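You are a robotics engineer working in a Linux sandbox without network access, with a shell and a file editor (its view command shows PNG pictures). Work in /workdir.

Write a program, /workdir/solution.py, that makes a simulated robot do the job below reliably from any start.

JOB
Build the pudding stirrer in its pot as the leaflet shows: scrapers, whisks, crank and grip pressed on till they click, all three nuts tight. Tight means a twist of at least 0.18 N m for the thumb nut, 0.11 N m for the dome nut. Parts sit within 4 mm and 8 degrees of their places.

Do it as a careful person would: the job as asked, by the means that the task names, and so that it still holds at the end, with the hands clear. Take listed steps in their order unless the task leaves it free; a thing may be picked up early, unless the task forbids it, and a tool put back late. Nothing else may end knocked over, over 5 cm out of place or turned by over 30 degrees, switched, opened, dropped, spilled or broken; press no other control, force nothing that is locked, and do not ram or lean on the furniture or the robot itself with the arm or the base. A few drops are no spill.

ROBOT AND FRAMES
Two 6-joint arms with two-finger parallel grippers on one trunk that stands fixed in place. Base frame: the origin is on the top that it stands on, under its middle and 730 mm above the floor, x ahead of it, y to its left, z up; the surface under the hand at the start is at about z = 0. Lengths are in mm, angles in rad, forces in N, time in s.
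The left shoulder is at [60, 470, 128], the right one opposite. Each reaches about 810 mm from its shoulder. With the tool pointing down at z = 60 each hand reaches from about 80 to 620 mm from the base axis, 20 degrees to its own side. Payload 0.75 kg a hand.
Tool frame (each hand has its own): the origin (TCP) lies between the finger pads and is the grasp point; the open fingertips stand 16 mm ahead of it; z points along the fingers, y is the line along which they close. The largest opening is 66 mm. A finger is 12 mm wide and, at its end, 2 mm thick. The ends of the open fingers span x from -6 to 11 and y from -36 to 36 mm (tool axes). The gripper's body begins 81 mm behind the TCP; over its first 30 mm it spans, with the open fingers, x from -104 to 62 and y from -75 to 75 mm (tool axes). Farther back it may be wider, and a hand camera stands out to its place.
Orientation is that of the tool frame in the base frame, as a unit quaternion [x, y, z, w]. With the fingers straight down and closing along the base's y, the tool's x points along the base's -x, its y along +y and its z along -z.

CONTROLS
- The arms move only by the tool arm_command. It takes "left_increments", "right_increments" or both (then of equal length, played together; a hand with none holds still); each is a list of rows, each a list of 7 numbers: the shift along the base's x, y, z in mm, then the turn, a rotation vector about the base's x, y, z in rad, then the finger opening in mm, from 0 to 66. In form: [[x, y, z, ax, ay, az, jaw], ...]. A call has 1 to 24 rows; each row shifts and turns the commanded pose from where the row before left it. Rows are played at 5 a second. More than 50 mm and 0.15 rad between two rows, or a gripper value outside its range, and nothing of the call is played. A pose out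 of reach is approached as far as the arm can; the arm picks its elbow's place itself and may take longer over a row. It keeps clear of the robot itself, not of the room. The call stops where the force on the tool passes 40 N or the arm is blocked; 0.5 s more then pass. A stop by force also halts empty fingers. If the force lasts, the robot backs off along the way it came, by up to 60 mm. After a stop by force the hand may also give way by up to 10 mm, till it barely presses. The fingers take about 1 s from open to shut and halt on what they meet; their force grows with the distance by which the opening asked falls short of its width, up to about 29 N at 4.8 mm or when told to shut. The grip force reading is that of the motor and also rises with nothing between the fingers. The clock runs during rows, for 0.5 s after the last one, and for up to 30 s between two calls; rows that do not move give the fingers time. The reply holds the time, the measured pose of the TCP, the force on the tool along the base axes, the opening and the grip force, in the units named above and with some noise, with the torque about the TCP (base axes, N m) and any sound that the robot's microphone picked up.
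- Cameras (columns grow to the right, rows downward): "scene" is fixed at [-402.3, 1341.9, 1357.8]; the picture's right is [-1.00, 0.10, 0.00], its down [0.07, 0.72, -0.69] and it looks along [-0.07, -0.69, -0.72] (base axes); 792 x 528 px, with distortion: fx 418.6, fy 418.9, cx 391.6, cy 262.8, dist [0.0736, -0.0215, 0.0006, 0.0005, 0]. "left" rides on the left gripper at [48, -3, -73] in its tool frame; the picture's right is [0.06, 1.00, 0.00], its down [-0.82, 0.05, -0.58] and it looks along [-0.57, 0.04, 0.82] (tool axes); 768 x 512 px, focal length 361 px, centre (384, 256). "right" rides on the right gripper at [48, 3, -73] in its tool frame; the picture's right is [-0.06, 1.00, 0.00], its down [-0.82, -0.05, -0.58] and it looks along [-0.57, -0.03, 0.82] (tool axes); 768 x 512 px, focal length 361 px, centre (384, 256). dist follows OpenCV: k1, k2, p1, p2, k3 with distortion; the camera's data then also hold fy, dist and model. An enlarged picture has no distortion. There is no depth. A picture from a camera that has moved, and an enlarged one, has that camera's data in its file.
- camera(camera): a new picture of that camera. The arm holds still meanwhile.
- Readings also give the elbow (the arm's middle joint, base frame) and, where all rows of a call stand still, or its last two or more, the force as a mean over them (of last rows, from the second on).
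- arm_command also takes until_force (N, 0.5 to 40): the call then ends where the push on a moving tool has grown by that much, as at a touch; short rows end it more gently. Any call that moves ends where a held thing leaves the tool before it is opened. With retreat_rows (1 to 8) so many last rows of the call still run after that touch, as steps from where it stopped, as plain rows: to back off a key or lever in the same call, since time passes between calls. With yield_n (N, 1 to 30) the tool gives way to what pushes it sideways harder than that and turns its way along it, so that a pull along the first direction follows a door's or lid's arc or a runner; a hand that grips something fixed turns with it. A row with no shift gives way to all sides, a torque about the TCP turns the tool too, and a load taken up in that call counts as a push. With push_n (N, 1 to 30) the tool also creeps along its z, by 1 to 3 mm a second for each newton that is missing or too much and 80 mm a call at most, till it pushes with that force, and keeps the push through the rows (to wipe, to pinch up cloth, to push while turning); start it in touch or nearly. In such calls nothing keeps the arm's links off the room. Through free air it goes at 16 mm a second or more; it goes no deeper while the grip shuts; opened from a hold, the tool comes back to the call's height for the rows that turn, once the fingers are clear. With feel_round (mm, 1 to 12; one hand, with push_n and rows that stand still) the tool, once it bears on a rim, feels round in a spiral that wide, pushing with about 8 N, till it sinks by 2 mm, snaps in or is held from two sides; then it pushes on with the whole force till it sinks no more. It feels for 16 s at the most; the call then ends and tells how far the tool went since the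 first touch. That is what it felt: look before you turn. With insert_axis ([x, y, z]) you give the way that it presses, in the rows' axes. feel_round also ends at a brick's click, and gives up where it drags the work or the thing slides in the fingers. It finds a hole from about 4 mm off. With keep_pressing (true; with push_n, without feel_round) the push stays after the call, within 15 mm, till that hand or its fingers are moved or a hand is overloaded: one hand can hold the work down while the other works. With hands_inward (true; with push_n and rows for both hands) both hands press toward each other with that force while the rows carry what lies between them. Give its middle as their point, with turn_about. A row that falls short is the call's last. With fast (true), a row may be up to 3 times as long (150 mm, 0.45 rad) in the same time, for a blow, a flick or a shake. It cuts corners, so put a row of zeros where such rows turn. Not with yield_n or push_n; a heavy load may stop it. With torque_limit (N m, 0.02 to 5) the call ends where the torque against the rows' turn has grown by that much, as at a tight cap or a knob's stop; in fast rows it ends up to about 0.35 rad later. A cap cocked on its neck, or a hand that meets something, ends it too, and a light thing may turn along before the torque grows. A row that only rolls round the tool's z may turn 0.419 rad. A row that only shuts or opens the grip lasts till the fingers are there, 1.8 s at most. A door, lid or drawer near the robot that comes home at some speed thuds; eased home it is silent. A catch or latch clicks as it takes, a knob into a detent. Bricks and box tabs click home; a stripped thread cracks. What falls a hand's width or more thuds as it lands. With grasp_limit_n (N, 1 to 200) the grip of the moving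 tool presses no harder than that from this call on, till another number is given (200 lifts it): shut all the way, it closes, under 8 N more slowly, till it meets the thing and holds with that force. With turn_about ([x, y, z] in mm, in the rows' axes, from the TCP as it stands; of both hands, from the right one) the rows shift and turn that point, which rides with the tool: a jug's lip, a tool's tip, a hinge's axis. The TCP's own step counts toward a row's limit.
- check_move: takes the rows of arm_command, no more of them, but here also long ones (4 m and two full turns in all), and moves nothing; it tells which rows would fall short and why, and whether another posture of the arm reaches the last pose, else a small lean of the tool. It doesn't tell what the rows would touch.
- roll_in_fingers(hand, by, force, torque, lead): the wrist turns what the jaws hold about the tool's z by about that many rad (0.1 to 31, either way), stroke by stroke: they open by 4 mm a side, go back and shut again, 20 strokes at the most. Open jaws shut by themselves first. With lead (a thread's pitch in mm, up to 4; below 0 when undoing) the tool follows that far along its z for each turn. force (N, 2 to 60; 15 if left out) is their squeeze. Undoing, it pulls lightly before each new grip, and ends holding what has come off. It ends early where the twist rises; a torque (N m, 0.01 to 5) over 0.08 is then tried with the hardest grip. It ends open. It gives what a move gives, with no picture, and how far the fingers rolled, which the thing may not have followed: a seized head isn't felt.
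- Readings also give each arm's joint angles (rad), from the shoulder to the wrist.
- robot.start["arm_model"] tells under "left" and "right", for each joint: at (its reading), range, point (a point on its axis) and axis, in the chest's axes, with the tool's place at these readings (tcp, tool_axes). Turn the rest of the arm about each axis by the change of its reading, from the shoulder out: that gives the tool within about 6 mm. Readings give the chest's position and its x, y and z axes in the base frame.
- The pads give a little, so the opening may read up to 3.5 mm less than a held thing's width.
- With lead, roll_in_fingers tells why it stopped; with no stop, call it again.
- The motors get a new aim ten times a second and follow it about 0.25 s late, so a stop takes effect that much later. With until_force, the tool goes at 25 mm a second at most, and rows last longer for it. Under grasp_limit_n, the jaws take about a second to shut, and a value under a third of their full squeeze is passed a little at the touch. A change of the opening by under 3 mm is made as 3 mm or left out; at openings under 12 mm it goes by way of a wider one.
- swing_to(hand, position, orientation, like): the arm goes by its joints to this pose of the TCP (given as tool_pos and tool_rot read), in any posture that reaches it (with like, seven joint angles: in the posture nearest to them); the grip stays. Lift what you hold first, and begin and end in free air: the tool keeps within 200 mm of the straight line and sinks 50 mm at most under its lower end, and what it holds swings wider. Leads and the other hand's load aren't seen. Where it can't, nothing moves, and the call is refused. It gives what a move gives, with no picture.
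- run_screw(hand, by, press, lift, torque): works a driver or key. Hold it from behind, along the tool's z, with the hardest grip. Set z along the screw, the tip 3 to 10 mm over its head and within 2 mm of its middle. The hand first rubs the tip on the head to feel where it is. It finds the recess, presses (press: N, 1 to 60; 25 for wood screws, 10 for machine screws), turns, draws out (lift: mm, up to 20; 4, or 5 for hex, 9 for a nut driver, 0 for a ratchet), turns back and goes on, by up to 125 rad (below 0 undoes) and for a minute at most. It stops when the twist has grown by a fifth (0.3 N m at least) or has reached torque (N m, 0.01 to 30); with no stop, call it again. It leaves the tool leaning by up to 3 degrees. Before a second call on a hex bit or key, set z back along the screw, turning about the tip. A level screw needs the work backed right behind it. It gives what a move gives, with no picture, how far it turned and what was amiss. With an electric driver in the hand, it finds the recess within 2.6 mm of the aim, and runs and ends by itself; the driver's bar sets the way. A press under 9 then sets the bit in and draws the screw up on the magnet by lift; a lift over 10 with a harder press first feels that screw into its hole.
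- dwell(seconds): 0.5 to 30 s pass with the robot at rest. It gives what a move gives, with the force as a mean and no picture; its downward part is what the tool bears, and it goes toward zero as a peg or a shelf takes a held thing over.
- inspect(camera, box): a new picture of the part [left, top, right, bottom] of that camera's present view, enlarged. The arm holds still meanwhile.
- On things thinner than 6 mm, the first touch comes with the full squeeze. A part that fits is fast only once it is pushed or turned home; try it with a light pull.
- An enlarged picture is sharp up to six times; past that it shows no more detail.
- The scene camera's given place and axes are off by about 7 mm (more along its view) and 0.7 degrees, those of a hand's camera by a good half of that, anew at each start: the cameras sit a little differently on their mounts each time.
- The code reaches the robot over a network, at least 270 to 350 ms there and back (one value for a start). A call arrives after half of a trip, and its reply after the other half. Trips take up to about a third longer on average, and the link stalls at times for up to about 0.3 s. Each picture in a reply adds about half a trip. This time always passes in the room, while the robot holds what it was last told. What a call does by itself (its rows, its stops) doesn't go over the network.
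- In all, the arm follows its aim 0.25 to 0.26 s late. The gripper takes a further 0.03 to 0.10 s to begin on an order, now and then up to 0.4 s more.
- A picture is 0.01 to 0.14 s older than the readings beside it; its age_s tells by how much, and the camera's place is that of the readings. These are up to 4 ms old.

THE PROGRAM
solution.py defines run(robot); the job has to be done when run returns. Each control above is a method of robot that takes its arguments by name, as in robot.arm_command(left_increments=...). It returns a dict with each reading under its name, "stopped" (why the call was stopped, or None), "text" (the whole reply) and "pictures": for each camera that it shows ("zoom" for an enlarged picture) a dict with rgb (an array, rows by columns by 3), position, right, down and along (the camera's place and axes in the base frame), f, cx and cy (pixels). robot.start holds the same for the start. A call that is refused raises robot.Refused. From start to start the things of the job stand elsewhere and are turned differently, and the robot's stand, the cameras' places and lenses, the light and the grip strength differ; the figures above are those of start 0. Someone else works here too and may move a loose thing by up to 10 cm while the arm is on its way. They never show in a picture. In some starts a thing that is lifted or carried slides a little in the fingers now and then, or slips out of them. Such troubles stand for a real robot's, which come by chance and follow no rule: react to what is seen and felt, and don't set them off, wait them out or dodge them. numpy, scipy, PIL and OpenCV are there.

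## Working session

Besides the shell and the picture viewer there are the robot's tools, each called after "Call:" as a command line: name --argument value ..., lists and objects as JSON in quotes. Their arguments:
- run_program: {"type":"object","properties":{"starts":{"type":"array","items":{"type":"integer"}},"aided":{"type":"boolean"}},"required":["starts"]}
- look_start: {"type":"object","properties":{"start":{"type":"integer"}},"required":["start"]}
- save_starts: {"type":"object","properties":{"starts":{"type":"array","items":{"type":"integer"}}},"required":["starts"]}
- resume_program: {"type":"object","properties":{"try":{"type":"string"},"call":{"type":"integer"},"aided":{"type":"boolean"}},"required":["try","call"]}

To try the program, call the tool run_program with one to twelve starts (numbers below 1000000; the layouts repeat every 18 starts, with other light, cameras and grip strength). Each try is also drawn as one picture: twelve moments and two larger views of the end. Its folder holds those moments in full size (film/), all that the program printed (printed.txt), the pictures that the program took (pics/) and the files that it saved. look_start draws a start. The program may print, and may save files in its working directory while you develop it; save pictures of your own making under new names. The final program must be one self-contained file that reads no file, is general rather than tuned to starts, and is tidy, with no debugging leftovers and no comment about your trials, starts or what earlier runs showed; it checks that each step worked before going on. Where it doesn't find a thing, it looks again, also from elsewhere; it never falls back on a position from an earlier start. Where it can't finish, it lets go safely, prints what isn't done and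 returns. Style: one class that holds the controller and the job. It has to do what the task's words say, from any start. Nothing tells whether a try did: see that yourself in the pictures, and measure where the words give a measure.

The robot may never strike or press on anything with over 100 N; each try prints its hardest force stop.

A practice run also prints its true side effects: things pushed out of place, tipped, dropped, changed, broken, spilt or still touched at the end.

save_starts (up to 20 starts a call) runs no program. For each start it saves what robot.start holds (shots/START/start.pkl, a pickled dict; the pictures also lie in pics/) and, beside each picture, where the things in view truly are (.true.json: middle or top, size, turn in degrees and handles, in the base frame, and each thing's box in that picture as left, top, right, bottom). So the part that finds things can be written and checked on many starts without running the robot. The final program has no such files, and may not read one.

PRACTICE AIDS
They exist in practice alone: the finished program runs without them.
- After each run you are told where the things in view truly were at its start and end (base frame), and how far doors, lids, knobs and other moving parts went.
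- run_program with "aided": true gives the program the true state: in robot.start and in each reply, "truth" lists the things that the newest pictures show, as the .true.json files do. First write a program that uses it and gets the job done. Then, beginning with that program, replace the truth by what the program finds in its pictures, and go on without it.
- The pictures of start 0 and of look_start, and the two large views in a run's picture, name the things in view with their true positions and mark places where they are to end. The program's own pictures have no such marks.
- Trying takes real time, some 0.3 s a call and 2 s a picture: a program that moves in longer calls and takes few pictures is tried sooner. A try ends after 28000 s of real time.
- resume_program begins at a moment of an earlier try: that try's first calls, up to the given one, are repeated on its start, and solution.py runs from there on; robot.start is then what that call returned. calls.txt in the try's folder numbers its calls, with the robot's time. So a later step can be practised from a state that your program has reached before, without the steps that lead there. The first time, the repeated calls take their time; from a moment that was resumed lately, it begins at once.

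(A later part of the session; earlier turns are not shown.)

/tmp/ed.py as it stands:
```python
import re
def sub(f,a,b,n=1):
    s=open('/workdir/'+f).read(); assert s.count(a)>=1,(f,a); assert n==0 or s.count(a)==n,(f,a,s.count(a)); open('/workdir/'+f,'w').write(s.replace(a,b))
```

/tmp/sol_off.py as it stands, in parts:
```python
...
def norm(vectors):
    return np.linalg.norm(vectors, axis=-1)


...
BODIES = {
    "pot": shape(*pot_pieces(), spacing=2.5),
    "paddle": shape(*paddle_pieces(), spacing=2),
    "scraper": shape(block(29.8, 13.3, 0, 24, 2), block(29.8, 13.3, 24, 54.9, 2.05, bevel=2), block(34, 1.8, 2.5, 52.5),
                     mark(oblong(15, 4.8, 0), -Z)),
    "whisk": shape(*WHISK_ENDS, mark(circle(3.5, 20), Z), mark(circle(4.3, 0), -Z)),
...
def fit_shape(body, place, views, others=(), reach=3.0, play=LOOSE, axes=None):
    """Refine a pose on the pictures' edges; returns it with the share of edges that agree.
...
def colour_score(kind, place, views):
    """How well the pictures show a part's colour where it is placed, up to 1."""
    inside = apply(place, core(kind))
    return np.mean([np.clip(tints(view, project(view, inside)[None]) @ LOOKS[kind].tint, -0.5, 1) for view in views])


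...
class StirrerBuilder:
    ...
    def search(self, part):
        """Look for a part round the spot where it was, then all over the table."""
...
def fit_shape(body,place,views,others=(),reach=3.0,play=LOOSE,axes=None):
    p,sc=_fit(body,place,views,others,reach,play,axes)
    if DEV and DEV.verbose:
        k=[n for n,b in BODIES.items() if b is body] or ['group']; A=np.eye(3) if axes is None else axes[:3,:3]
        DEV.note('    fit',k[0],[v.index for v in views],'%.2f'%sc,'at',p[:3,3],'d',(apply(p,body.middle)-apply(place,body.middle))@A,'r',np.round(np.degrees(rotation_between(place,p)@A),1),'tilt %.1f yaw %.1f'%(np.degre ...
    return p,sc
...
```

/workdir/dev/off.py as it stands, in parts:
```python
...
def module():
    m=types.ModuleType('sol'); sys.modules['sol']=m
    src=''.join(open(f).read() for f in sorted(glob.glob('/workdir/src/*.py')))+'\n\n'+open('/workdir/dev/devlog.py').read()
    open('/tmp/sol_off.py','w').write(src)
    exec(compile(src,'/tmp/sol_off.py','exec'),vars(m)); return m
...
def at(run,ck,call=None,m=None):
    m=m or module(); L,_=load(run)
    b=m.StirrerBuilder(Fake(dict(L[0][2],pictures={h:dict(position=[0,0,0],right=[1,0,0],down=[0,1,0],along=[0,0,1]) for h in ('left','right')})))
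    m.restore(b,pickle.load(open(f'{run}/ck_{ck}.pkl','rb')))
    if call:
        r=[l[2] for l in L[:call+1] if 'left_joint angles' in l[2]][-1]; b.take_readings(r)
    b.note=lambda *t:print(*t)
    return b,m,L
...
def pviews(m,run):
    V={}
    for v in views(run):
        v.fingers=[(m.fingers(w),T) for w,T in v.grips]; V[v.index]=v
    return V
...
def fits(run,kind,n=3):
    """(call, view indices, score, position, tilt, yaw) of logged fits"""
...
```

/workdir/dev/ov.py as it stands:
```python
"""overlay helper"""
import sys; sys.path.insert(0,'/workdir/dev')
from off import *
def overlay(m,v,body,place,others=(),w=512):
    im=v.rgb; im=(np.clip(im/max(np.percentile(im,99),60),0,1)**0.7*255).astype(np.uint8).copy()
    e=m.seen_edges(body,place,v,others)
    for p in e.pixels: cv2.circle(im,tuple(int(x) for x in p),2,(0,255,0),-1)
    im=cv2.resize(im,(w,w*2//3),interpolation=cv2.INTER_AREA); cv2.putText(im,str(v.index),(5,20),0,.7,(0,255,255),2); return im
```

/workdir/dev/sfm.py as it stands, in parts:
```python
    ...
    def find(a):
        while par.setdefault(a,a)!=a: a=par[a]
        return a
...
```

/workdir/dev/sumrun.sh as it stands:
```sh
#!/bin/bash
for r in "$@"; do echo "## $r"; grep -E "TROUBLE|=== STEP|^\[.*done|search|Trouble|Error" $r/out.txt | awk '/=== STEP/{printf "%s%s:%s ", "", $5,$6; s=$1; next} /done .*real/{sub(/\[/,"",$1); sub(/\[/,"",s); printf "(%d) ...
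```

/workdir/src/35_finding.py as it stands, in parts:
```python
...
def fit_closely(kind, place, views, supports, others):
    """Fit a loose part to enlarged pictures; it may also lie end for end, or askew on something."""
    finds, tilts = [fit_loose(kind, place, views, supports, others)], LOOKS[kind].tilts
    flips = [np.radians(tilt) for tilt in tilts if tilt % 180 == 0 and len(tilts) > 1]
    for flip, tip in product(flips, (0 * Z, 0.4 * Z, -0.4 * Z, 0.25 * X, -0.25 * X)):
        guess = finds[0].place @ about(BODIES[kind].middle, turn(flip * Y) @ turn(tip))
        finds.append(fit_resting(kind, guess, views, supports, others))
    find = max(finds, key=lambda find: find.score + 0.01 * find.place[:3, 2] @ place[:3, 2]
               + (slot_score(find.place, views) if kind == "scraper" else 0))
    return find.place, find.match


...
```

```bash
cd /workdir && cat src/00_geometry.py src/10_calibration.py
```

```text
"""Builds the pudding stirrer in its pot with two soft arms and their hand cameras.

The arms are first calibrated against the printed leaflet. Parts are then found and
measured by fitting their outlines to pictures, stood upright where they lie otherwise,
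and fitted in the leaflet's order. Every step is checked before the next one begins.
Lengths are in mm, angles in rad; a pose is a 4 x 4 matrix in the base frame.
"""
import re
from dataclasses import dataclass
from functools import lru_cache
from itertools import combinations, product
from types import SimpleNamespace

import cv2
import numpy as np
from scipy import ndimage
from scipy.optimize import least_squares
from scipy.spatial.transform import Rotation

# ---------------------------------------------------------------- poses

X, Y, Z = np.eye(3)


def pose(position=(0, 0, 0), rotation=None):
    matrix = np.eye(4)
    matrix[:3, 3] = position
    if rotation is not None:
        matrix[:3, :3] = rotation
    return matrix


def shift(x=0.0, y=0.0, z=0.0):
    return pose((x, y, z))


def turn(vector):
    """The pose that turns about the origin by a rotation vector."""
    return pose(rotation=cv2.Rodrigues(np.asarray(vector, float))[0])


def nudge(step):
    """The pose for three shifts followed by three turns."""
    return pose(step[:3], cv2.Rodrigues(np.asarray(step[3:], float))[0])


def inverse(matrix):
    rotation = matrix[:3, :3].T
    return pose(-rotation @ matrix[:3, 3], rotation)


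def apply(matrix, points):
    return np.asarray(points, float) @ matrix[:3, :3].T + matrix[:3, 3]


def rotation_between(first, second):
    """The rotation vector, in base axes, that leads from one pose to the other."""
    return Rotation.from_matrix(second[:3, :3] @ first[:3, :3].T).as_rotvec()


def norm(vectors):
    return np.linalg.norm(vectors, axis=-1)


def unit(vectors):
    vectors = np.asarray(vectors, float)
    return vectors / np.maximum(norm(vectors), 1e-9)[..., None]


def wrap(angle, period=2 * np.pi):
    return (angle + period / 2) % period - period / 2


def heading(vector):
    return np.arctan2(vector[1], vector[0])


def angle_between(first, second):
    return np.arccos(np.clip(unit(first) @ unit(second), -1, 1))


def swing(first, second):
    """The least turn that takes one direction into another."""
    return turn(unit(np.cross(first, second)) * angle_between(first, second))


def about(point, motion):
    """A turn about a point instead of the origin."""
    return pose(point) @ motion @ pose(-np.asarray(point))


def level(angle):
    """The level unit vector with this heading."""
    return np.array([np.cos(angle), np.sin(angle), 0.0])


def tool_pose(position, yaw, lean=0.0):
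    """A tool that points down, its camera looking toward yaw; lean lifts the fingers that way."""
    return pose(position) @ turn(yaw * Z) @ turn((np.pi - lean) * Y)


# ---------------------------------------------------------------- arms

HANDS = ("left", "right")
OTHER = {"left": "right", "right": "left"}
ELBOW_SET, UPPER_ARM, FOREARM, HAND_LENGTH = 59.55, 300.0, 300.0, 199.8
JOINT_LOW = np.array([-2.9, -1.7, 0.45, -2.8, 0.25, -2.93])
JOINT_HIGH = np.array([2.9, 1.14, 2.75, 2.8, 2.1, 2.93])
FRICTION_BAND = np.array([2.5, 12.0, 6.0, 2.5, 3.0, 2.5]) / 1000
WRIST_FRICTION = 0.09
JOINT_STIFFNESS = np.array([250, 480, 420, 100, 100, 20]) * 1000.0
PITCH_JOINTS = np.array([0, 1, 1, 0, 1, 0])
STROKE = np.array([8, 14, 18, -14, -24, 14]) / 1000
JOINT_STEP = np.array([0.08, 0.07, 0.09, 0.14, 0.14, 0.14])
SHOULDER = np.eye(6)[1]
OPEN, FREE_AIR = 66.0, 22.0
PICTURE, FOCAL = np.array([768, 512]), 361.4


def chain(side, joints):
    """The tool's pose from the shoulder, and each joint's point and axis."""
    links = ((0, 0, 0), (0, 0, 0), (ELBOW_SET, 0, UPPER_ARM), (0, 0, FOREARM), (0, 0, 0), (0, 0, 0))
    axes = (-side * Z, Y, Y, -side * Z, Y, -side * Z)
    frame, lines = np.eye(4), []
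    for link, axis, angle in zip(links, axes, joints):
        frame = frame @ nudge((*link, *axis * angle))
        lines.append((frame[:3, 3], frame[:3, :3] @ axis))
    return frame @ shift(z=HAND_LENGTH), np.array(lines)


def jacobian(side, joints, point=None):
    """How a point that rides on the tool shifts, and how the tool turns, with each joint."""
    tool, lines = chain(side, joints)
    point = tool[:3, 3] if point is None else apply(tool, point)
    return np.vstack([np.cross(lines[:, 1], point - lines[:, 0]).T, lines[:, 1].T])


def solve_chain(side, tool):
    """The elbow-up joint angles for a tool pose from the shoulder; None beyond reach."""
    wrist = tool[:3, 3] - HAND_LENGTH * tool[:3, 2]
    reach, upper, bend = norm(wrist), np.hypot(ELBOW_SET, UPPER_ARM), np.arctan2(ELBOW_SET, UPPER_ARM)
    cosine = (reach ** 2 - upper ** 2 - FOREARM ** 2) / (2 * upper * FOREARM)
    if abs(cosine) > 1:
        return None
    elbow = np.arccos(cosine)
    shoulder = (np.arctan2(norm(wrist[:2]), wrist[2]) - bend
                - np.arctan2(FOREARM * np.sin(elbow), upper + FOREARM * cosine))
    waist = heading(wrist)
    rest = (turn(waist * Z) @ turn((shoulder + elbow + bend) * Y))[:3, :3].T @ tool[:3, :3]
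    return np.array([-side * waist, shoulder, elbow + bend, -side * heading(rest[:, 2]),
                     np.arccos(np.clip(rest[2, 2], -1, 1)), -side * np.arctan2(rest[2, 1], -rest[2, 0])])


def true_tool(arm, joints):
    """Where the tool really is when the motors read these angles."""
    return arm.base @ chain(arm.side, joints + arm.offset)[0]


def read_tool(arm, joints):
    """Where the robot takes the tool to be when the motors read these angles."""
    return arm.shoulder @ chain(arm.side, joints)[0]


def joints_for(arm, tool):
    """The motor angles that really put the tool at a pose; None outside the joints' ranges."""
    joints = solve_chain(arm.side, inverse(arm.base) @ tool)
    if joints is None:
        return None
    both = np.array([joints, joints - arm.offset])
    return both[1] if (both > JOINT_LOW).all() and (both < JOINT_HIGH).all() else None


def easy(joints):
    """Whether there is a posture, and it is neither at full stretch nor wound up at the wrist."""
    return joints is not None and joints[2] > 0.6 and abs(joints[5]) < 2.2


def strain(joints):
    """How awkward a posture is: it grows near full stretch and near the joints' limits."""
    near = np.minimum(joints - JOINT_LOW, JOINT_HIGH - joints)
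    return (np.maximum(1 - near / (0.5, 0.3, 0.55, 0.6, 0.15, 0.7), 0) ** 2).sum() * 3 + 0.05 * abs(joints[5])


# ---------------------------------------------------------------- pictures

def lens(view):
    return np.array([[view.f, 0, view.centre[0]], [0, view.f, view.centre[1]], [0, 0, 1]])


def project(view, points):
    """Pixels of base-frame points."""
    local = apply(inverse(view.pose), points)
    return view.f * local[..., :2] / np.maximum(local[..., 2:], 1.0) + view.centre


def rays(view, pixels):
    """Base-frame directions through pixels."""
    flat = (np.asarray(pixels, float) - view.centre) / view.f
    return unit(np.concatenate([flat, np.ones_like(flat[..., :1])], -1) @ view.pose[:3, :3].T)


def onto_level(view, pixels, height):
    """Where the rays through pixels meet a level plane."""
    along, origin = rays(view, pixels), view.pose[:3, 3]
    return origin + along * ((height - origin[2]) / np.minimum(along[..., 2], -1e-3))[..., None]


def plane_to_pixels(view, plane):
    """The homography from a plane's x and y to a picture."""
    return lens(view) @ (inverse(view.pose) @ plane)[:3, [0, 1, 3]]


# ---------------------------------------------------------------- calibration on the leaflet

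def print_features(view, plane=None):
    """Features of a picture, taken from a square-on view of the plane where one is given."""
    grey = cv2.cvtColor(view.rgb, cv2.COLOR_RGB2GRAY)
    to_pixels = np.eye(3)
    if plane is not None:
        to_pixels = plane_to_pixels(view, plane) @ np.array([[0.7, 0, -280], [0, 0.7, -210], [0, 0, 1]])
        grey = cv2.warpPerspective(grey, to_pixels, (800, 600), flags=cv2.INTER_CUBIC | cv2.WARP_INVERSE_MAP)
    grey = cv2.convertScaleAbs(grey, alpha=200 / max(np.percentile(grey, 95), 20))
    keys, descriptors = cv2.SIFT_create(1000, contrastThreshold=0.02,
                                        enable_precise_upscale=True).detectAndCompute(grey, None)
    spots = np.array([key.pt for key in keys]).reshape(-1, 2)
    pixels = np.c_[spots, np.ones(len(spots))] @ to_pixels.T
    return SimpleNamespace(spots=spots, pixels=pixels[:, :2] / pixels[:, 2:], descriptors=descriptors)


def match_print(first, second, most=60):
    """Pixel pairs that show the same spots of one flat print in two pictures."""
    none = np.zeros((0, 2)), np.zeros((0, 2))
    if min(len(first.spots), len(second.spots)) < 30:
        return none
    matches = cv2.BFMatcher().knnMatch(first.descriptors, second.descriptors, k=2)
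    a, b = np.array([(best.queryIdx, best.trainIdx) for best, second_best in matches
                     if best.distance < 0.7 * second_best.distance], int).reshape(-1, 2).T
    moved = norm(first.pixels[a] - second.pixels[b]) > 3
    a, b = a[moved], b[moved]
    agree = cv2.findHomography(first.spots[a], second.spots[b], cv2.RANSAC, 1.2)[1] if len(a) >= 25 else None
    if agree is None or agree.sum() < 25:
        return none
    kept = np.random.default_rng(0).permutation(np.flatnonzero(agree))[:most]
    return first.pixels[a[kept]], second.pixels[b[kept]]


def locate_print(first, second):
    """The plane of the print that two pictures share, its z pointing away from them; or None."""
    a, b = match_print(print_features(first), print_features(second), 400)
    if len(a) < 40:
        return None
    cameras = [lens(view) @ inverse(view.pose)[:3] for view in (first, second)]
    points = cv2.triangulatePoints(*cameras, a.T, b.T)
    points = (points[:3] / points[3]).T
    middle = np.percentile(points, [5, 95], axis=0).mean(0)
    normal = np.linalg.svd(points - points.mean(0), full_matrices=False)[2][2]
    normal *= np.sign(normal @ (middle - first.pose[:3, 3]))
    across = unit(np.cross(normal, Z))
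    return pose(middle, np.c_[across, np.cross(normal, across), normal])


ARM_PRIOR = np.r_[np.radians([2, 1, 1, 4, 2, 2.5]), [3] * 3, np.radians([0.4] * 3), [2] * 3, np.radians([0.15] * 3)]


def adjusted(arm, errors):
    """An arm with errors of its joints, its camera's mount and its base put in."""
    return SimpleNamespace(side=arm.side, offset=errors[:6], mount=arm.given_mount @ nudge(errors[6:12]),
                           base=arm.shoulder @ nudge(errors[12:]))


def fit_arms(arms, views, pairs, plane):
    """The arms' errors that make all pictures agree on the print, and what misfit is left."""
    index = np.concatenate([np.tile([i, j], (len(a), 1)) for (i, j), (a, _) in pairs.items()])
    first, second = (np.concatenate([pair[k] for pair in pairs.values()]) for k in (0, 1))
    first = np.c_[first, np.ones(len(first))]
    scale = np.r_[ARM_PRIOR, ARM_PRIOR, 100, 0.3, 0.3]

    def misfit(guess):
        errors = guess * scale
        models = {hand: adjusted(arms[hand], part) for hand, part in zip(HANDS, errors[:-3].reshape(2, -1))}
        sheet = plane @ nudge((0, 0, *errors[-3:], 0))
        maps = np.array([lens(view) @ (inverse(true_tool(models[view.hand], view.joints) @ models[view.hand].mount)
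                                       @ sheet)[:3, [0, 1, 3]] for view in views])
        on_sheet = np.einsum("nij,nj->ni", np.linalg.inv(maps)[index[:, 0]], first)
        seen = np.einsum("nij,nj->ni", maps[index[:, 1]], on_sheet)
        return seen[:, :2] / seen[:, 2:] - second

    guess, weight = np.zeros(len(scale)), np.full(len(first), 0.1)
    for tolerance in (8.0, 2.0, 0.8, 0.6):
        guess = least_squares(lambda g: np.r_[(misfit(g) * weight[:, None]).ravel(), g], guess,
                              method="lm", x_scale=1.0, xtol=1e-3, ftol=1e-3).x
        left = norm(misfit(guess))
        weight = 0.7 / np.sqrt(1 + (left / tolerance) ** 2)
    return dict(zip(HANDS, (guess * scale)[:-3].reshape(2, -1))), np.median(left)
```

```bash
cd /workdir && grep -h " close " runs/04[0-2]*/out.txt | python3 -c "
import sys,re,collections
D=collections.defaultdict(list)
for l in sys.stdin:
    g=re.search(r'close (.+?) \[.*?\] (\S+) at.*col (\S+)',l)
    if g: D[g[1]].append((float(g[2]),float(g[3])))
for k,v in D.items(): print(k,len(v),sorted(v,key=lambda x:x[1])[:6], 'minscore',sorted(v)[:3])
"; grep -h " close " runs/042*/out.txt | head -3
```

```text
(no output)
```

```bash
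cd /workdir && cat > /tmp/c.py <<'E'
import sys; sys.path.insert(0,'/workdir/dev')
from ov import *
import collections
m=module(); D=collections.defaultdict(list)
for run in sorted(glob.glob('runs/042*'))+sorted(glob.glob('runs/039*')):
    try: b,_,L=at(run,'s0',m=m)
    except Exception as e: print(run,e); continue
    V=pviews(m,run)
    for kind in ('scraper','whisk','bush','thumb nut','dome nut','grip','crank','paddle'):
        for call,idx,sc,p,tilt,yaw in fits(run,kind):
            if sc>0.45 and p[2]<50:
                q=min([q for q in b.parts if q.kind==kind],key=lambda q:m.norm(q.place[:3,3]-p))
                if m.norm(q.place[:3,3]-p)>6: continue
                vs=[V[i] for i in idx]; pl,s=m.fit_shape(m.BODIES[kind],q.place,vs,[],4)
                if s>0.45: D[kind].append(round(float(m.colour_score(kind,pl,vs)),2))
    del V
for k,v in D.items(): print(k,sorted(v))
E
time python3 /tmp/c.py
```

```text
scraper [0.21, 0.22, 0.22, 0.23, 0.25, 0.25, 0.26, 0.27, 0.27, 0.29, 0.31, 0.33, 0.33, 0.34, 0.36, 0.36, 0.37, 0.37, 0.38, 0.39, 0.39, 0.4, 0.4, 0.4, 0.45, 0.47, 0.48, 0.5, 0.52]
paddle [0.27, 0.31, 0.37, 0.37, 0.38, 0.48, 0.5, 0.5, 0.52, 0.52, 0.55, 0.58, 0.62, 0.63, 0.64]
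whisk [0.75, 0.82, 0.83, 0.86, 0.87, 0.88, 0.88, 0.88, 0.89, 0.89, 0.89, 0.9, 0.92, 0.93, 0.94, 0.96, 0.99]
bush [0.49, 0.52, 0.54, 0.58, 0.6, 0.61, 0.64, 0.69, 0.72, 0.73, 0.79]
thumb nut [0.78, 0.79, 0.79, 0.8, 0.8, 0.81, 0.83, 0.83, 0.83, 0.86, 0.87, 0.88, 0.88, 0.88, 0.88, 0.89, 0.89, 0.9, 0.9, 0.94, 0.96]
dome nut [0.75, 0.82, 0.89, 0.94, 0.95, 0.97, 0.97, 0.98]
grip [0.39, 0.46, 0.47, 0.48, 0.49, 0.56, 0.58, 0.6, 0.69, 0.82]
crank [0.3, 0.36, 0.39, 0.41, 0.41, 0.46, 0.47, 0.53, 0.61]
real	0m15.489s
user	0m14.:00s
sys	0m0.364s
```

```bash
cd /workdir && cat > /tmp/e.py <<'E'
import sys; sys.path.insert(0,'/tmp')
from ed import sub
sub('src/35_finding.py','''    return find.place, find.match
''','''    return find.place, min(find.match, 0.3 + 2 * colour_score(kind, find.place, views)) if flips else find.match
''')
sub('src/00_geometry.py','''    """Whether there is a posture, and it is neither at full stretch nor wound up at the wrist."""
    return joints is not None and joints[2] > 0.6 and abs(joints[5]) < 2.2''','''    """Whether there is a posture, and it is neither at full stretch nor bent or wound up at the wrist."""
    return joints is not None and joints[2] > 0.6 and joints[4] < 2.05 and abs(joints[5]) < 2.2''')
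E
python3 /tmp/e.py && python3 /tmp/b.py && python3 build.py dev/full.py
```

```text
0.37605111864820656 [203.8 -14.    7. ] -79.5264952499604 0.8920538425445557
0.6665778204826207 [186.   13.9 102.4] -106.20623287430026 1.2939391136169434
thumb nut 0.11503437 [222.4  39.1  29.3] -0.09248282 0.6770367622375488
scraper 0.7826295754928533 [125.1  64.   13.2] 0.75618947 1.4477639198303223
scraper 0.21069472 [258.8   3.2   5.4] -0.04465265 1.313002586364746
whisk 0.6942486210869107 [284.7 540.1  27.1] 0.7946662 0.9365494251251221
```

Call:
run_program --starts '[7,12,14,16,17,108,127,146]' --aided true

```text
start 7: the program ran to its end; ended at 3853 s after 1671 calls; force stops 0; side effects: none; picture: runs/043_start7/film.png
truly, at the start (base frame, mm): stirring pot middle [381.0, 106.0, 52.0], turned -88.0 degrees; stirrer paddle middle [435.0, 390.0, 71.0], turned -45.0 degrees; half lid middle [420.0, -174.0, 22.0], turned 0.0 degrees; half lid middle [420.0, -272.0, 22.0], turned 0.0 degrees; wooden bridge middle [365.0, -90.0, 24.0], turned 0.0 degrees; shaft bush middle [224.0, -322.0, 21.0], turned 170.0 degrees; pot scraper middle [167.0, 322.0, 7.0], turned -6.0 degrees; whisk cage middle [330.0, 410.0, 41.0], turned -90.0 degrees; thumb nut middle [330.0, 330.0, 17.0], turned -90.0 degrees; pot scraper middle [177.0, 253.0, 7.0], turned 102.0 degrees; whisk cage middle [261.0, 532.0, 27.0], turned -163.0 degrees; thumb nut middle [206.0, 565.0, 7.0], turned 172.0 degrees; stirrer crank middle [295.0, -188.0, 27.0], turned -90.0 degrees; dome nut middle [377.0, -371.0, 10.0], turned 58.0 degrees; wooden grip middle [161.0, -113.0, 12.0], turned -122.0 degrees; bridge board middle [365.0, -190.0, 9.0], turned -90.0 degrees
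truly, at the end (base frame, mm): stirring pot middle [166.0, 39.0, 52.0], turned -89.0 degrees; stirrer paddle middle [168.0, 39.0, 66.0], turned -89.0 degrees; half lid middle [420.0, -174.0, 22.0], turned 0.0 degrees; half lid middle [120.0, 26.0, 89.0], turned 102.0 degrees; wooden bridge middle [167.0, 39.0, 86.0], turned 91.0 degrees; shaft bush middle [168.0, 39.0, 92.0], turned -109.0 degrees; whisk cage middle [214.0, 40.0, 41.0], turned 79.0 degrees; thumb nut middle [164.0, 143.0, 99.0], turned -86.0 degrees; thumb nut middle [169.0, -65.0, 99.0], turned -129.0 degrees; stirrer crank middle [295.0, -188.0, 27.0], turned -90.0 degrees; dome nut middle [377.0, -371.0, 10.0], turned 58.0 degrees; wooden grip middle [171.0, -200.0, 12.0], turned -109.0 degrees; paddle board middle [365.0, 410.0, 5.0], turned -90.0 degrees; bridge board middle [365.0, -190.0, 9.0], turned -90.0 degrees

start 12: the program ran to its end; ended at 2743 s after 1278 calls; force stops 0; side effects: none; picture: runs/043_start12/film.png
truly, at the start (base frame, mm): stirring pot middle [376.0, 5.0, 52.0], turned -91.0 degrees; stirrer paddle middle [426.0, 291.0, 71.0], turned -45.0 degrees; half lid middle [420.0, -274.0, 22.0], turned 0.0 degrees; half lid middle [499.0, -424.0, 22.0], turned 89.0 degrees; wooden bridge middle [365.0, -190.0, 24.0], turned 0.0 degrees; shaft bush middle [188.0, -203.0, 11.0], turned -34.0 degrees; pot scraper middle [485.0, 126.0, 7.0], turned 103.0 degrees; whisk cage middle [320.0, 310.0, 41.0], turned -90.0 degrees; thumb nut middle [321.0, 230.0, 17.0], turned -90.0 degrees; pot scraper middle [148.0, 160.0, 7.0], turned 118.0 degrees; whisk cage middle [292.0, 541.0, 17.0], turned -84.0 degrees; thumb nut middle [192.0, 197.0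, 13.0], turned -116.0 degrees; stirrer crank middle [295.0, -288.0, 27.0], turned -90.0 degrees; dome nut middle [404.0, -474.0, 10.0], turned -133.0 degrees; wooden grip middle [236.0, -420.0, 23.0], turned -1.0 degrees; bridge board middle [365.0, -290.0, 9.0], turned -90.0 degrees
truly, at the end (base frame, mm): stirring pot middle [227.0, -7.0, 52.0], turned -97.0 degrees; stirrer paddle middle [228.0, -7.0, 66.0], turned -99.0 degrees; half lid middle [280.0, -14.0, 86.0], turned -97.0 degrees; half lid middle [175.0, 0.0, 86.0], turned 82.0 degrees; wooden bridge middle [226.0, -8.0, 86.0], turned 83.0 degrees; shaft bush middle [227.0, -7.0, 92.0], turned -4.0 degrees; pot scraper middle [219.0, -67.0, 38.0], turned 83.0 degrees; whisk cage middle [182.0, -1.0, 41.0], turned -60.0 degrees; thumb nut middle [240.0, 96.0, 99.0], turned -137.0 degrees; whisk cage middle [273.0, -14.0, 41.0], turned -40.0 degrees; thumb nut middle [214.0, -110.0, 99.0], turned -59.0 degrees; stirrer crank middle [224.0, -35.0, 119.0], turned -99.0 degrees; dome nut middle [228.0, -7.0, 127.0], turned -55.0 degrees; wooden grip middle [219.0, -66.0, 132.0], turned -71.0 degrees; bridge board middle [365.0, -290.0, 9.0], turned -90.0 degrees; paddle board middle [355.0, 311.0, 5.0], turned -90.0 degrees

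start 14: the program ran to its end; ended at 2989 s after 1323 calls; force stops 0; side effects: none; picture: runs/043_start14/film.png
truly, at the start (base frame, mm): stirring pot middle [365.0, 115.0, 52.0], turned -90.0 degrees; stirrer paddle middle [427.0, 387.0, 71.0], turned -46.0 degrees; half lid middle [409.0, -190.0, 22.0], turned -177.0 degrees; half lid middle [263.0, -383.0, 19.0], turned 93.0 degrees; wooden bridge middle [357.0, -106.0, 24.0], turned 2.0 degrees; shaft bush middle [380.0, -358.0, 11.0], turned -79.0 degrees; pot scraper middle [149.0, 334.0, 7.0], turned -92.0 degrees; whisk cage middle [323.0, 408.0, 41.0], turned -91.0 degrees; thumb nut middle [322.0, 328.0, 17.0], turned -91.0 degrees; pot scraper middle [157.0, 287.0, 7.0], turned 21.0 degrees; whisk cage middle [256.0, 427.0, 27.0], turned -12.0 degrees; thumb nut middle [217.0, 341.0, 17.0], turned 113.0 degrees; stirrer crank middle [290.0, -207.0, 27.0], turned -88.0 degrees; dome nut middle [331.0, -362.0, 10.0], turned 74.0 degrees; wooden grip middle [145.0, -96.0, 12.0], turned -149.0 degrees; bridge board middle [360.0, -206.0, 9.0], turned -88.0 degrees
truly, at the end (base frame, mm): stirring pot middle [172.0, 14.0, 52.0], turned -93.0 degrees; stirrer paddle middle [172.0, 11.0, 66.0], turned -95.0 degrees; half lid middle [119.0, 17.0, 86.0], turned 87.0 degrees; half lid middle [223.0, 12.0, 86.0], turned -94.0 degrees; wooden bridge middle [172.0, 13.0, 86.0], turned 87.0 degrees; shaft bush middle [171.0, 12.0, 92.0], turned -168.0 degrees; thumb nut middle [165.0, -90.0, 99.0], turned 104.0 degrees; thumb nut middle [178.0, 118.0, 99.0], turned 168.0 degrees; stirrer crank middle [169.0, -16.0, 119.0], turned -95.0 degrees; dome nut middle [172.0, 11.0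, 127.0], turned 37.0 degrees; wooden grip middle [167.0, -47.0, 132.0], turned 115.0 degrees; paddle board middle [358.0, 407.0, 5.0], turned -91.0 degrees; bridge board middle [360.0, -206.0, 9.0], turned -88.0 degrees

start 16: the program ran to its end; ended at 3322 s after 1445 calls; force stops 2, the hardest at 40 N; side effects: none; picture: runs/043_start16/film.png
truly, at the start (base frame, mm): stirring pot middle [377.0, 115.0, 52.0], turned -92.0 degrees; stirrer paddle middle [435.0, 390.0, 71.0], turned -45.0 degrees; half lid middle [410.0, -176.0, 22.0], turned 3.0 degrees; half lid middle [507.0, -325.0, 23.0], turned -65.0 degrees; wooden bridge middle [350.0, -95.0, 24.0], turned 3.0 degrees; shaft bush middle [244.0, -297.0, 21.0], turned -145.0 degrees; pot scraper middle [266.0, 579.0, 7.0], turned 21.0 degrees; whisk cage middle [278.0, 452.0, 27.0], turned -108.0 degrees; thumb nut middle [330.0, 330.0, 17.0], turned -90.0 degrees; pot scraper middle [222.0, 572.0, 7.0], turned 56.0 degrees; whisk cage middle [356.0, 559.0, 18.0], turned 77.0 degrees; thumb nut middle [178.0, 325.0, 7.0], turned 134.0 degrees; stirrer crank middle [286.0, -196.0, 27.0], turned -87.0 degrees; dome nut middle [371.0, -345.0, 15.0], turned 7.0 degrees; wooden grip middle [190.0, -361.0, 12.0], turned -167.0 degrees; bridge board middle [356.0, -195.0, 9.0], turned -87.0 degrees
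truly, at the end (base frame, mm): stirring pot middle [178.0, 22.0, 52.0], turned -95.0 degrees; stirrer paddle middle [179.0, 21.0, 66.0], turned -96.0 degrees; half lid middle [125.0, 26.0, 86.0], turned 85.0 degrees; half lid middle [231.0, 15.0, 86.0], turned -96.0 degrees; wooden bridge middle [177.0, 22.0, 86.0], turned 85.0 degrees; shaft bush middle [178.0, 21.0, 92.0], turned -115.0 degrees; thumb nut middle [188.0, 125.0, 99.0], turned -143.0 degrees; thumb nut middle [169.0, -82.0, 99.0], turned -84.0 degrees; stirrer crank middle [176.0, -6.0, 119.0], turned -97.0 degrees; dome nut middle [179.0, 21.0, 127.0], turned -160.0 degrees; wooden grip middle [172.0, -37.0, 132.0], turned -97.0 degrees; paddle board middle [365.0, 410.0, 5.0], turned -90.0 degrees; bridge board middle [356.0, -194.0, 9.0], turned -87.0 degrees

start 17: the program ran to its end; ended at 3327 s after 1440 calls; force stops 0; side effects: none; picture: runs/043_start17/film.png
truly, at the start (base frame, mm): stirring pot middle [406.0, 123.0, 52.0], turned -86.0 degrees; stirrer paddle middle [435.0, 390.0, 71.0], turned -45.0 degrees; half lid middle [420.0, -174.0, 22.0], turned 0.0 degrees; half lid middle [475.0, -305.0, 22.0], turned 12.0 degrees; wooden bridge middle [365.0, -90.0, 24.0], turned 0.0 degrees; shaft bush middle [322.0, -379.0, 11.0], turned -59.0 degrees; pot scraper middle [182.0, 252.0, 7.0], turned 97.0 degrees; whisk cage middle [330.0, 410.0, 41.0], turned -90.0 degrees; thumb nut middle [330.0, 330.0, 17.0], turned -90.0 degrees; pot scraper middle [246.0, 287.0, 17.0], turned -118.0 degrees; whisk cage middle [292.0, 571.0, 17.0], turned 156.0 degrees; thumb nut middle [220.0, 531.0, 17.0], turned -30.0 degrees; stirrer crank middle [295.0,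 -188.0, 27.0], turned -90.0 degrees; dome nut middle [345.0, -327.0, 20.0], turned 168.0 degrees; wooden grip middle [170.0, -109.0, 12.0], turned -104.0 degrees; bridge board middle [365.0, -190.0, 9.0], turned -90.0 degrees
truly, at the end (base frame, mm): stirring pot middle [169.0, 39.0, 52.0], turned -88.0 degrees; stirrer paddle middle [171.0, 39.0, 66.0], turned -88.0 degrees; half lid middle [115.0, 37.0, 86.0], turned 92.0 degrees; half lid middle [220.0, 39.0, 86.0], turned -87.0 degrees; wooden bridge middle [170.0, 39.0, 86.0], turned 93.0 degrees; shaft bush middle [171.0, 39.0, 92.0], turned 29.0 degrees; thumb nut middle [164.0, 143.0, 99.0], turned -171.0 degrees; thumb nut middle [173.0, -65.0, 99.0], turned -24.0 degrees; stirrer crank middle [172.0, 11.0, 119.0], turned -89.0 degrees; dome nut middle [171.0, 39.0, 127.0], turned 58.0 degrees; wooden grip middle [173.0, -20.0, 132.0], turned 58.0 degrees; paddle board middle [365.0, 410.0, 5.0], turned -90.0 degrees; bridge board middle [365.0, -190.0, 9.0], turned -90.0 degrees

start 108: the program ran to its end; ended at 3139 s after 1391 calls; force stops 0; side effects: none; picture: runs/043_start108/film.png
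truly, at the start (base frame, mm): stirring pot middle [404.0, 119.0, 52.0], turned -88.0 degrees; stirrer paddle middle [435.0, 390.0, 71.0], turned -45.0 degrees; half lid middle [424.0, -177.0, 22.0], turned 0.0 degrees; half lid middle [494.0, -340.0, 21.0], turned 131.0 degrees; wooden bridge middle [370.0, -92.0, 24.0], turned 0.0 degrees; shaft bush middle [314.0, -388.0, 11.0], turned -147.0 degrees; pot scraper middle [240.0, 444.0, 17.0], turned -31.0 degrees; whisk cage middle [330.0, 410.0, 41.0], turned -90.0 degrees; thumb nut middle [330.0, 330.0, 17.0], turned -90.0 degrees; pot scraper middle [227.0, 253.0, 7.0], turned -103.0 degrees; whisk cage middle [295.0, 540.0, 27.0], turned -5.0 degrees; stirrer crank middle [299.0, -190.0, 27.0], turned -90.0 degrees; dome nut middle [181.0, -313.0, 10.0], turned 26.0 degrees; wooden grip middle [379.0, -319.0, 22.0], turned 104.0 degrees; paddle board middle [365.0, 410.0, 5.0], turned -90.0 degrees; bridge board middle [369.0, -192.0, 9.0], turned -90.0 degrees
truly, at the end (base frame, mm): stirring pot middle [170.0, 28.0, 52.0], turned -96.0 degrees; stirrer paddle middle [171.0, 29.0, 66.0], turned -96.0 degrees; half lid middle [222.0, 23.0, 86.0], turned -96.0 degrees; half lid middle [117.0, 33.0, 86.0], turned 85.0 degrees; wooden bridge middle [169.0, 29.0, 86.0], turned 84.0 degrees; shaft bush middle [170.0, 29.0, 92.0], turned 68.0 degrees; thumb nut middle [159.0, -75.0, 99.0], turned 156.0 degrees; thumb nut middle [180.0, 132.0, 99.0], turned -143.0 degrees; stirrer crank middle [167.0, 1.0, 119.0], turned -97.0 degrees; dome nut middle [171.0, 29.0, 127.0], turned 43.0 degrees; wooden grip middle [163.0, -30.0, 132.0], turned -43.0 degrees; paddle board middle [365.0, 410.0, 5.0], turned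 -90.0 degrees; bridge board middle [369.0, -192.0, 9.0], turned -90.0 degrees

start 127: the program ran to its end; ended at 3141 s after 1392 calls; force stops 0; side effects: none; picture: runs/043_start127/film.png
truly, at the start (base frame, mm): stirring pot middle [365.0, 115.0, 52.0], turned -90.0 degrees; stirrer paddle middle [435.0, 390.0, 71.0], turned -45.0 degrees; half lid middle [414.0, -162.0, 22.0], turned 1.0 degrees; half lid middle [449.0, -313.0, 22.0], turned -82.0 degrees; wooden bridge middle [357.0, -78.0, 24.0], turned 1.0 degrees; pot scraper middle [252.0, 476.0, 17.0], turned -36.0 degrees; whisk cage middle [330.0, 410.0, 41.0], turned -90.0 degrees; thumb nut middle [291.0, 342.0, 17.0], turned 35.0 degrees; pot scraper middle [283.0, 299.0, 17.0], turned 156.0 degrees; whisk cage middle [324.0, 563.0, 17.0], turned 31.0 degrees; thumb nut middle [160.0, 261.0, 7.0], turned -101.0 degrees; stirrer crank middle [289.0, -178.0, 27.0], turned -89.0 degrees; dome nut middle [169.0, -296.0, 10.0], turned 179.0 degrees; wooden grip middle [631.0, -236.0, 12.0], turned -21.0 degrees; bridge board middle [359.0, -178.0, 9.0], turned -89.0 degrees; paddle board middle [365.0, 410.0, 5.0], turned -90.0 degrees
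truly, at the end (base frame, mm): stirring pot middle [165.0, 49.0, 52.0], turned -90.0 degrees; stirrer paddle middle [166.0, 48.0, 66.0], turned -91.0 degrees; half lid middle [218.0, 49.0, 86.0], turned -91.0 degrees; half lid middle [113.0, 51.0, 86.0], turned 89.0 degrees; wooden bridge middle [164.0, 49.0, 86.0], turned 90.0 degrees; shaft bush middle [165.0, 49.0, 92.0], turned -80.0 degrees; whisk cage middle [212.0, 48.0, 41.0], turned -77.0 degrees; thumb nut middle [166.0, 153.0, 99.0], turned -80.0 degrees; whisk cage middle [120.0, 49.0, 41.0], turned 24.0 degrees; thumb nut middle [164.0, -55.0, 99.0], turned 106.0 degrees; stirrer crank middle [165.0, 20.0, 119.0], turned -90.0 degrees; dome nut middle [166.0, 48.0, 127.0], turned 62.0 degrees; wooden grip middle [165.0, -11.0, 132.0], turned 82.0 degrees; paddle board middle [365.0, 410.0, 5.0], turned -90.0 degrees; bridge board middle [359.0, -178.0, 9.0], turned -89.0 degrees

start 146: the program ran to its end; ended at 3588 s after 1558 calls; force stops 0; side effects: none; picture: runs/043_start146/film.png
truly, at the start (base frame, mm): stirring pot middle [365.0, -85.0, 52.0], turned -90.0 degrees; stirrer paddle middle [435.0, 190.0, 71.0], turned -45.0 degrees; half lid middle [420.0, -374.0, 22.0], turned 0.0 degrees; half lid middle [489.0, -479.0, 22.0], turned -174.0 degrees; wooden bridge middle [365.0, -290.0, 24.0], turned 0.0 degrees; shaft bush middle [360.0, -556.0, 11.0], turned -142.0 degrees; pot scraper middle [357.0, 384.0, 7.0], turned 65.0 degrees; whisk cage middle [330.0, 210.0, 41.0], turned -90.0 degrees; thumb nut middle [330.0, 130.0, 17.0], turned -90.0 degrees; pot scraper middle [226.0, 55.0, 12.0], turned 161.0 degrees; whisk cage middle [151.0, 116.0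, 17.0], turned -34.0 degrees; thumb nut middle [191.0, 315.0, 7.0], turned -173.0 degrees; stirrer crank middle [295.0, -388.0, 27.0], turned -90.0 degrees; dome nut middle [440.0, -560.0, 10.0], turned 76.0 degrees; wooden grip middle [243.0, -498.0, 23.0], turned 119.0 degrees; paddle board middle [365.0, 210.0, 5.0], turned -90.0 degrees
truly, at the end (base frame, mm): stirring pot middle [220.0, -19.0, 52.0], turned -83.0 degrees; stirrer paddle middle [219.0, -20.0, 66.0], turned -84.0 degrees; half lid middle [420.0, -374.0, 22.0], turned 0.0 degrees; half lid middle [489.0, -479.0, 22.0], turned -174.0 degrees; wooden bridge middle [219.0, -20.0, 86.0], turned 97.0 degrees; shaft bush middle [219.0, -20.0, 92.0], turned -24.0 degrees; pot scraper middle [225.0, -80.0, 38.0], turned 95.0 degrees; whisk cage middle [173.0, -25.0, 41.0], turned -42.0 degrees; thumb nut middle [208.0, 84.0, 99.0], turned -105.0 degrees; whisk cage middle [264.0, -16.0, 41.0], turned 3.0 degrees; thumb nut middle [231.0, -123.0, 105.0], turned -19.0 degrees; stirrer crank middle [295.0, -388.0, 27.0], turned -90.0 degrees; dome nut middle [440.0, -560.0, 10.0], turned 76.0 degrees; wooden grip middle [237.0, -501.0, 22.0], turned -159.0 degrees; bridge board middle [365.0, -390.0, 9.0], turned -90.0 degrees; paddle board middle [365.0, 210.0, 5.0], turned -90.0 degrees
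```

```bash
cd /workdir && dev/sumrun.sh runs/043_*
```

```text
## runs/043_start108
0:pot (47) 1:paddle (53) 2:scraper 
   [253 582s] TROUBLE the scraper has missed its peg ['put_on', 'clip_on']
(83) 3:scraper (85) 4:whisk (58) 5:whisk (40) 6:bridge (55) 7:bush (71) 8:thumb (156) 9:thumb (172) 10:lid (63) 11:lid (49) 12:crank (82) 13:dome (173) 14:grip (60) 15:crank's (44) 
## runs/043_start12
0:pot (26) 1:paddle (50) 2:scraper (58) 3:scraper (65) 4:whisk (54) 5:whisk (43) 6:bridge 
   [412 888s] TROUBLE the bridge has slipped out of the fingers ['put_on', 'slide_on', 'hover', 'arrive', 'travel', 'play', 'order']
(68) 7:bush (52) 8:thumb (155) 9:thumb (176) 10:lid (53) 11:lid (39) 12:crank (62) 13:dome (168) 14:grip 
   [1192 2581s]   search grip -> None  
(74) 15:crank's (38) 
## runs/043_start127
0:pot (27) 1:paddle (48) 2:scraper 
   [200 470s]   search scraper -> None  9s

   [200 470s] TROUBLE the scraper has been moved ['put_on', 'fetch', 'pick', 'arrive']
(95) 3:scraper (82) 4:whisk (60) 5:whisk (38) 6:bridge (45) 7:bush (60) 8:thumb (151) 9:thumb (167) 10:lid (68) 11:lid (47) 12:crank (69) 13:dome (157) 14:grip 
   [1242 2815s] TROUBLE the left hand cannot reach [160. -13. 192.] ['put_on', 'clip_on', 'hover', 'move', 'straight_path', 'posture']

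   [1273 2887s] TROUBLE the grip has missed its peg ['put_on', 'clip_on']
(145) 15:crank's (42) 
## runs/043_start14
0:pot 
   [123 301s] TROUBLE there is no free spot for the grip ['draw_pot', 'clear_track', 'set_down']

   [128 318s] TROUBLE there is no free spot for the grip ['draw_pot', 'clear_track', 'set_down']
(65) 1:paddle (53) 2:scraper (60) 3:scraper (66) 4:whisk (55) 5:whisk (44) 6:bridge (40) 7:bush (59) 8:thumb (167) 9:thumb (164) 10:lid (65) 11:lid (50) 12:crank (64) 13:dome (170) 14:grip (58) 15:crank's (43) 
## runs/043_start146
0:pot (52) 1:paddle (52) 2:scraper (58) 3:scraper (55) 4:whisk (61) 5:whisk (42) 6:bridge (43) 7:bush (51) 8:thumb (168) 9:thumb 
   [904 2050s] TROUBLE the thumb nut is nowhere to be seen ['put_on', 'locate', 'search']

   [1095 2487s] TROUBLE the thumb nut is nowhere to be seen ['put_on', 'fetch', 'pick', 'arrive', 'locate', 'search']

   [1257 2860s] TROUBLE the thumb nut is nowhere to be seen ['put_on', 'fetch', 'pick', 'locate', 'search']

   [1430 3258s]   search thumb nut -> None  26s

   [1430 3258s] TROUBLE the thumb nut has been moved ['put_on', 'fetch', 'pick', 'arrive']

   [1492 3413s]   search thumb nut -> None  12s

   [1555 3579s]   search thumb nut -> None  15s

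   [1555 3579s] TROUBLE the thumb nut has been moved ['put_on', 'fetch', 'pick', 'arrive']
step();:b.step=k+1; 
       raise Trouble("it went wrong too often")

   <run_path>.Trouble: it went wrong too often

## runs/043_start16
0:pot (29) 1:paddle (43) 2:scraper (49) 3:scraper (79) 4:whisk (53) 5:whisk 
   [373 837s]   search whisk -> None  
(71) 6:bridge (41) 7:bush (50) 8:thumb (148) 9:thumb (165) 10:lid (63) 11:lid (41) 12:crank (60) 13:dome 
   [1020 2312s] TROUBLE the dome nut does not sit in the fingers as it should ['put_on', 'fetch', 'hand_over', 'measure_held']

   [1021 2315s] TROUBLE stopped in row 5 (right hand): the force on the tool passed its limit at 40 N (the readings are from after the stop) (hand on the other arm); the commanded pose is now the measured one ['park', 'travel', 'play

   [1022 2317s] TROUBLE stopped in row 6 (right hand): the force on the tool passed its limit at 40 N (the readings are from after the stop) (hand on the other arm); the commanded pose is now the measured one ['park', 'travel', 'play

   [1024 2325s] TROUBLE the dome nut has slipped out of the fingers ['park', 'travel', 'play', 'order']

   [1154 2646s]   search dome nut -> None  24s
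(333) 14:grip (56) 15:crank's (69) 
## runs/043_start17
0:pot (51) 1:paddle (44) 2:scraper (54) 3:scraper (57) 4:whisk (60) 5:whisk (41) 6:bridge (41) 7:bush (58) 8:thumb (159) 9:thumb (169) 10:lid (57) 11:lid (55) 12:crank (68) 13:dome 
   [1172 2742s]   search dome nut -> None  24s

   [1179 2760s] TROUBLE the dome nut does not sit right ['put_on']
(327) 14:grip (54) 15:crank's (43) 
## runs/043_start7
0:pot (50) 1:paddle (49) 2:scraper (49) 3:scraper (78) 4:whisk (51) 5:whisk (42) 6:bridge (44) 7:bush (61) 8:thumb (162) 9:thumb (152) 10:lid 
   [874 2014s] TROUBLE something is in the way of the right hand ['put_on', 'slide_on', 'hover', 'settle']

   [1103 2562s] TROUBLE the lid is nowhere to be seen ['put_on', 'locate', 'search']

   [1288 2978s] TROUBLE the lid is nowhere to be seen ['put_on', 'fetch', 'pick', 'locate', 'search']

   [1479 3414s] TROUBLE the lid is nowhere to be seen ['put_on', 'fetch', 'pick', 'locate', 'search']

   [1669 3849s] TROUBLE the lid is nowhere to be seen ['put_on', 'fetch', 'pick', 'locate', 'search']
step();:b.step=k+1; 
       raise Trouble("it went wrong too often")

   <run_path>.Trouble: it went wrong too often
```

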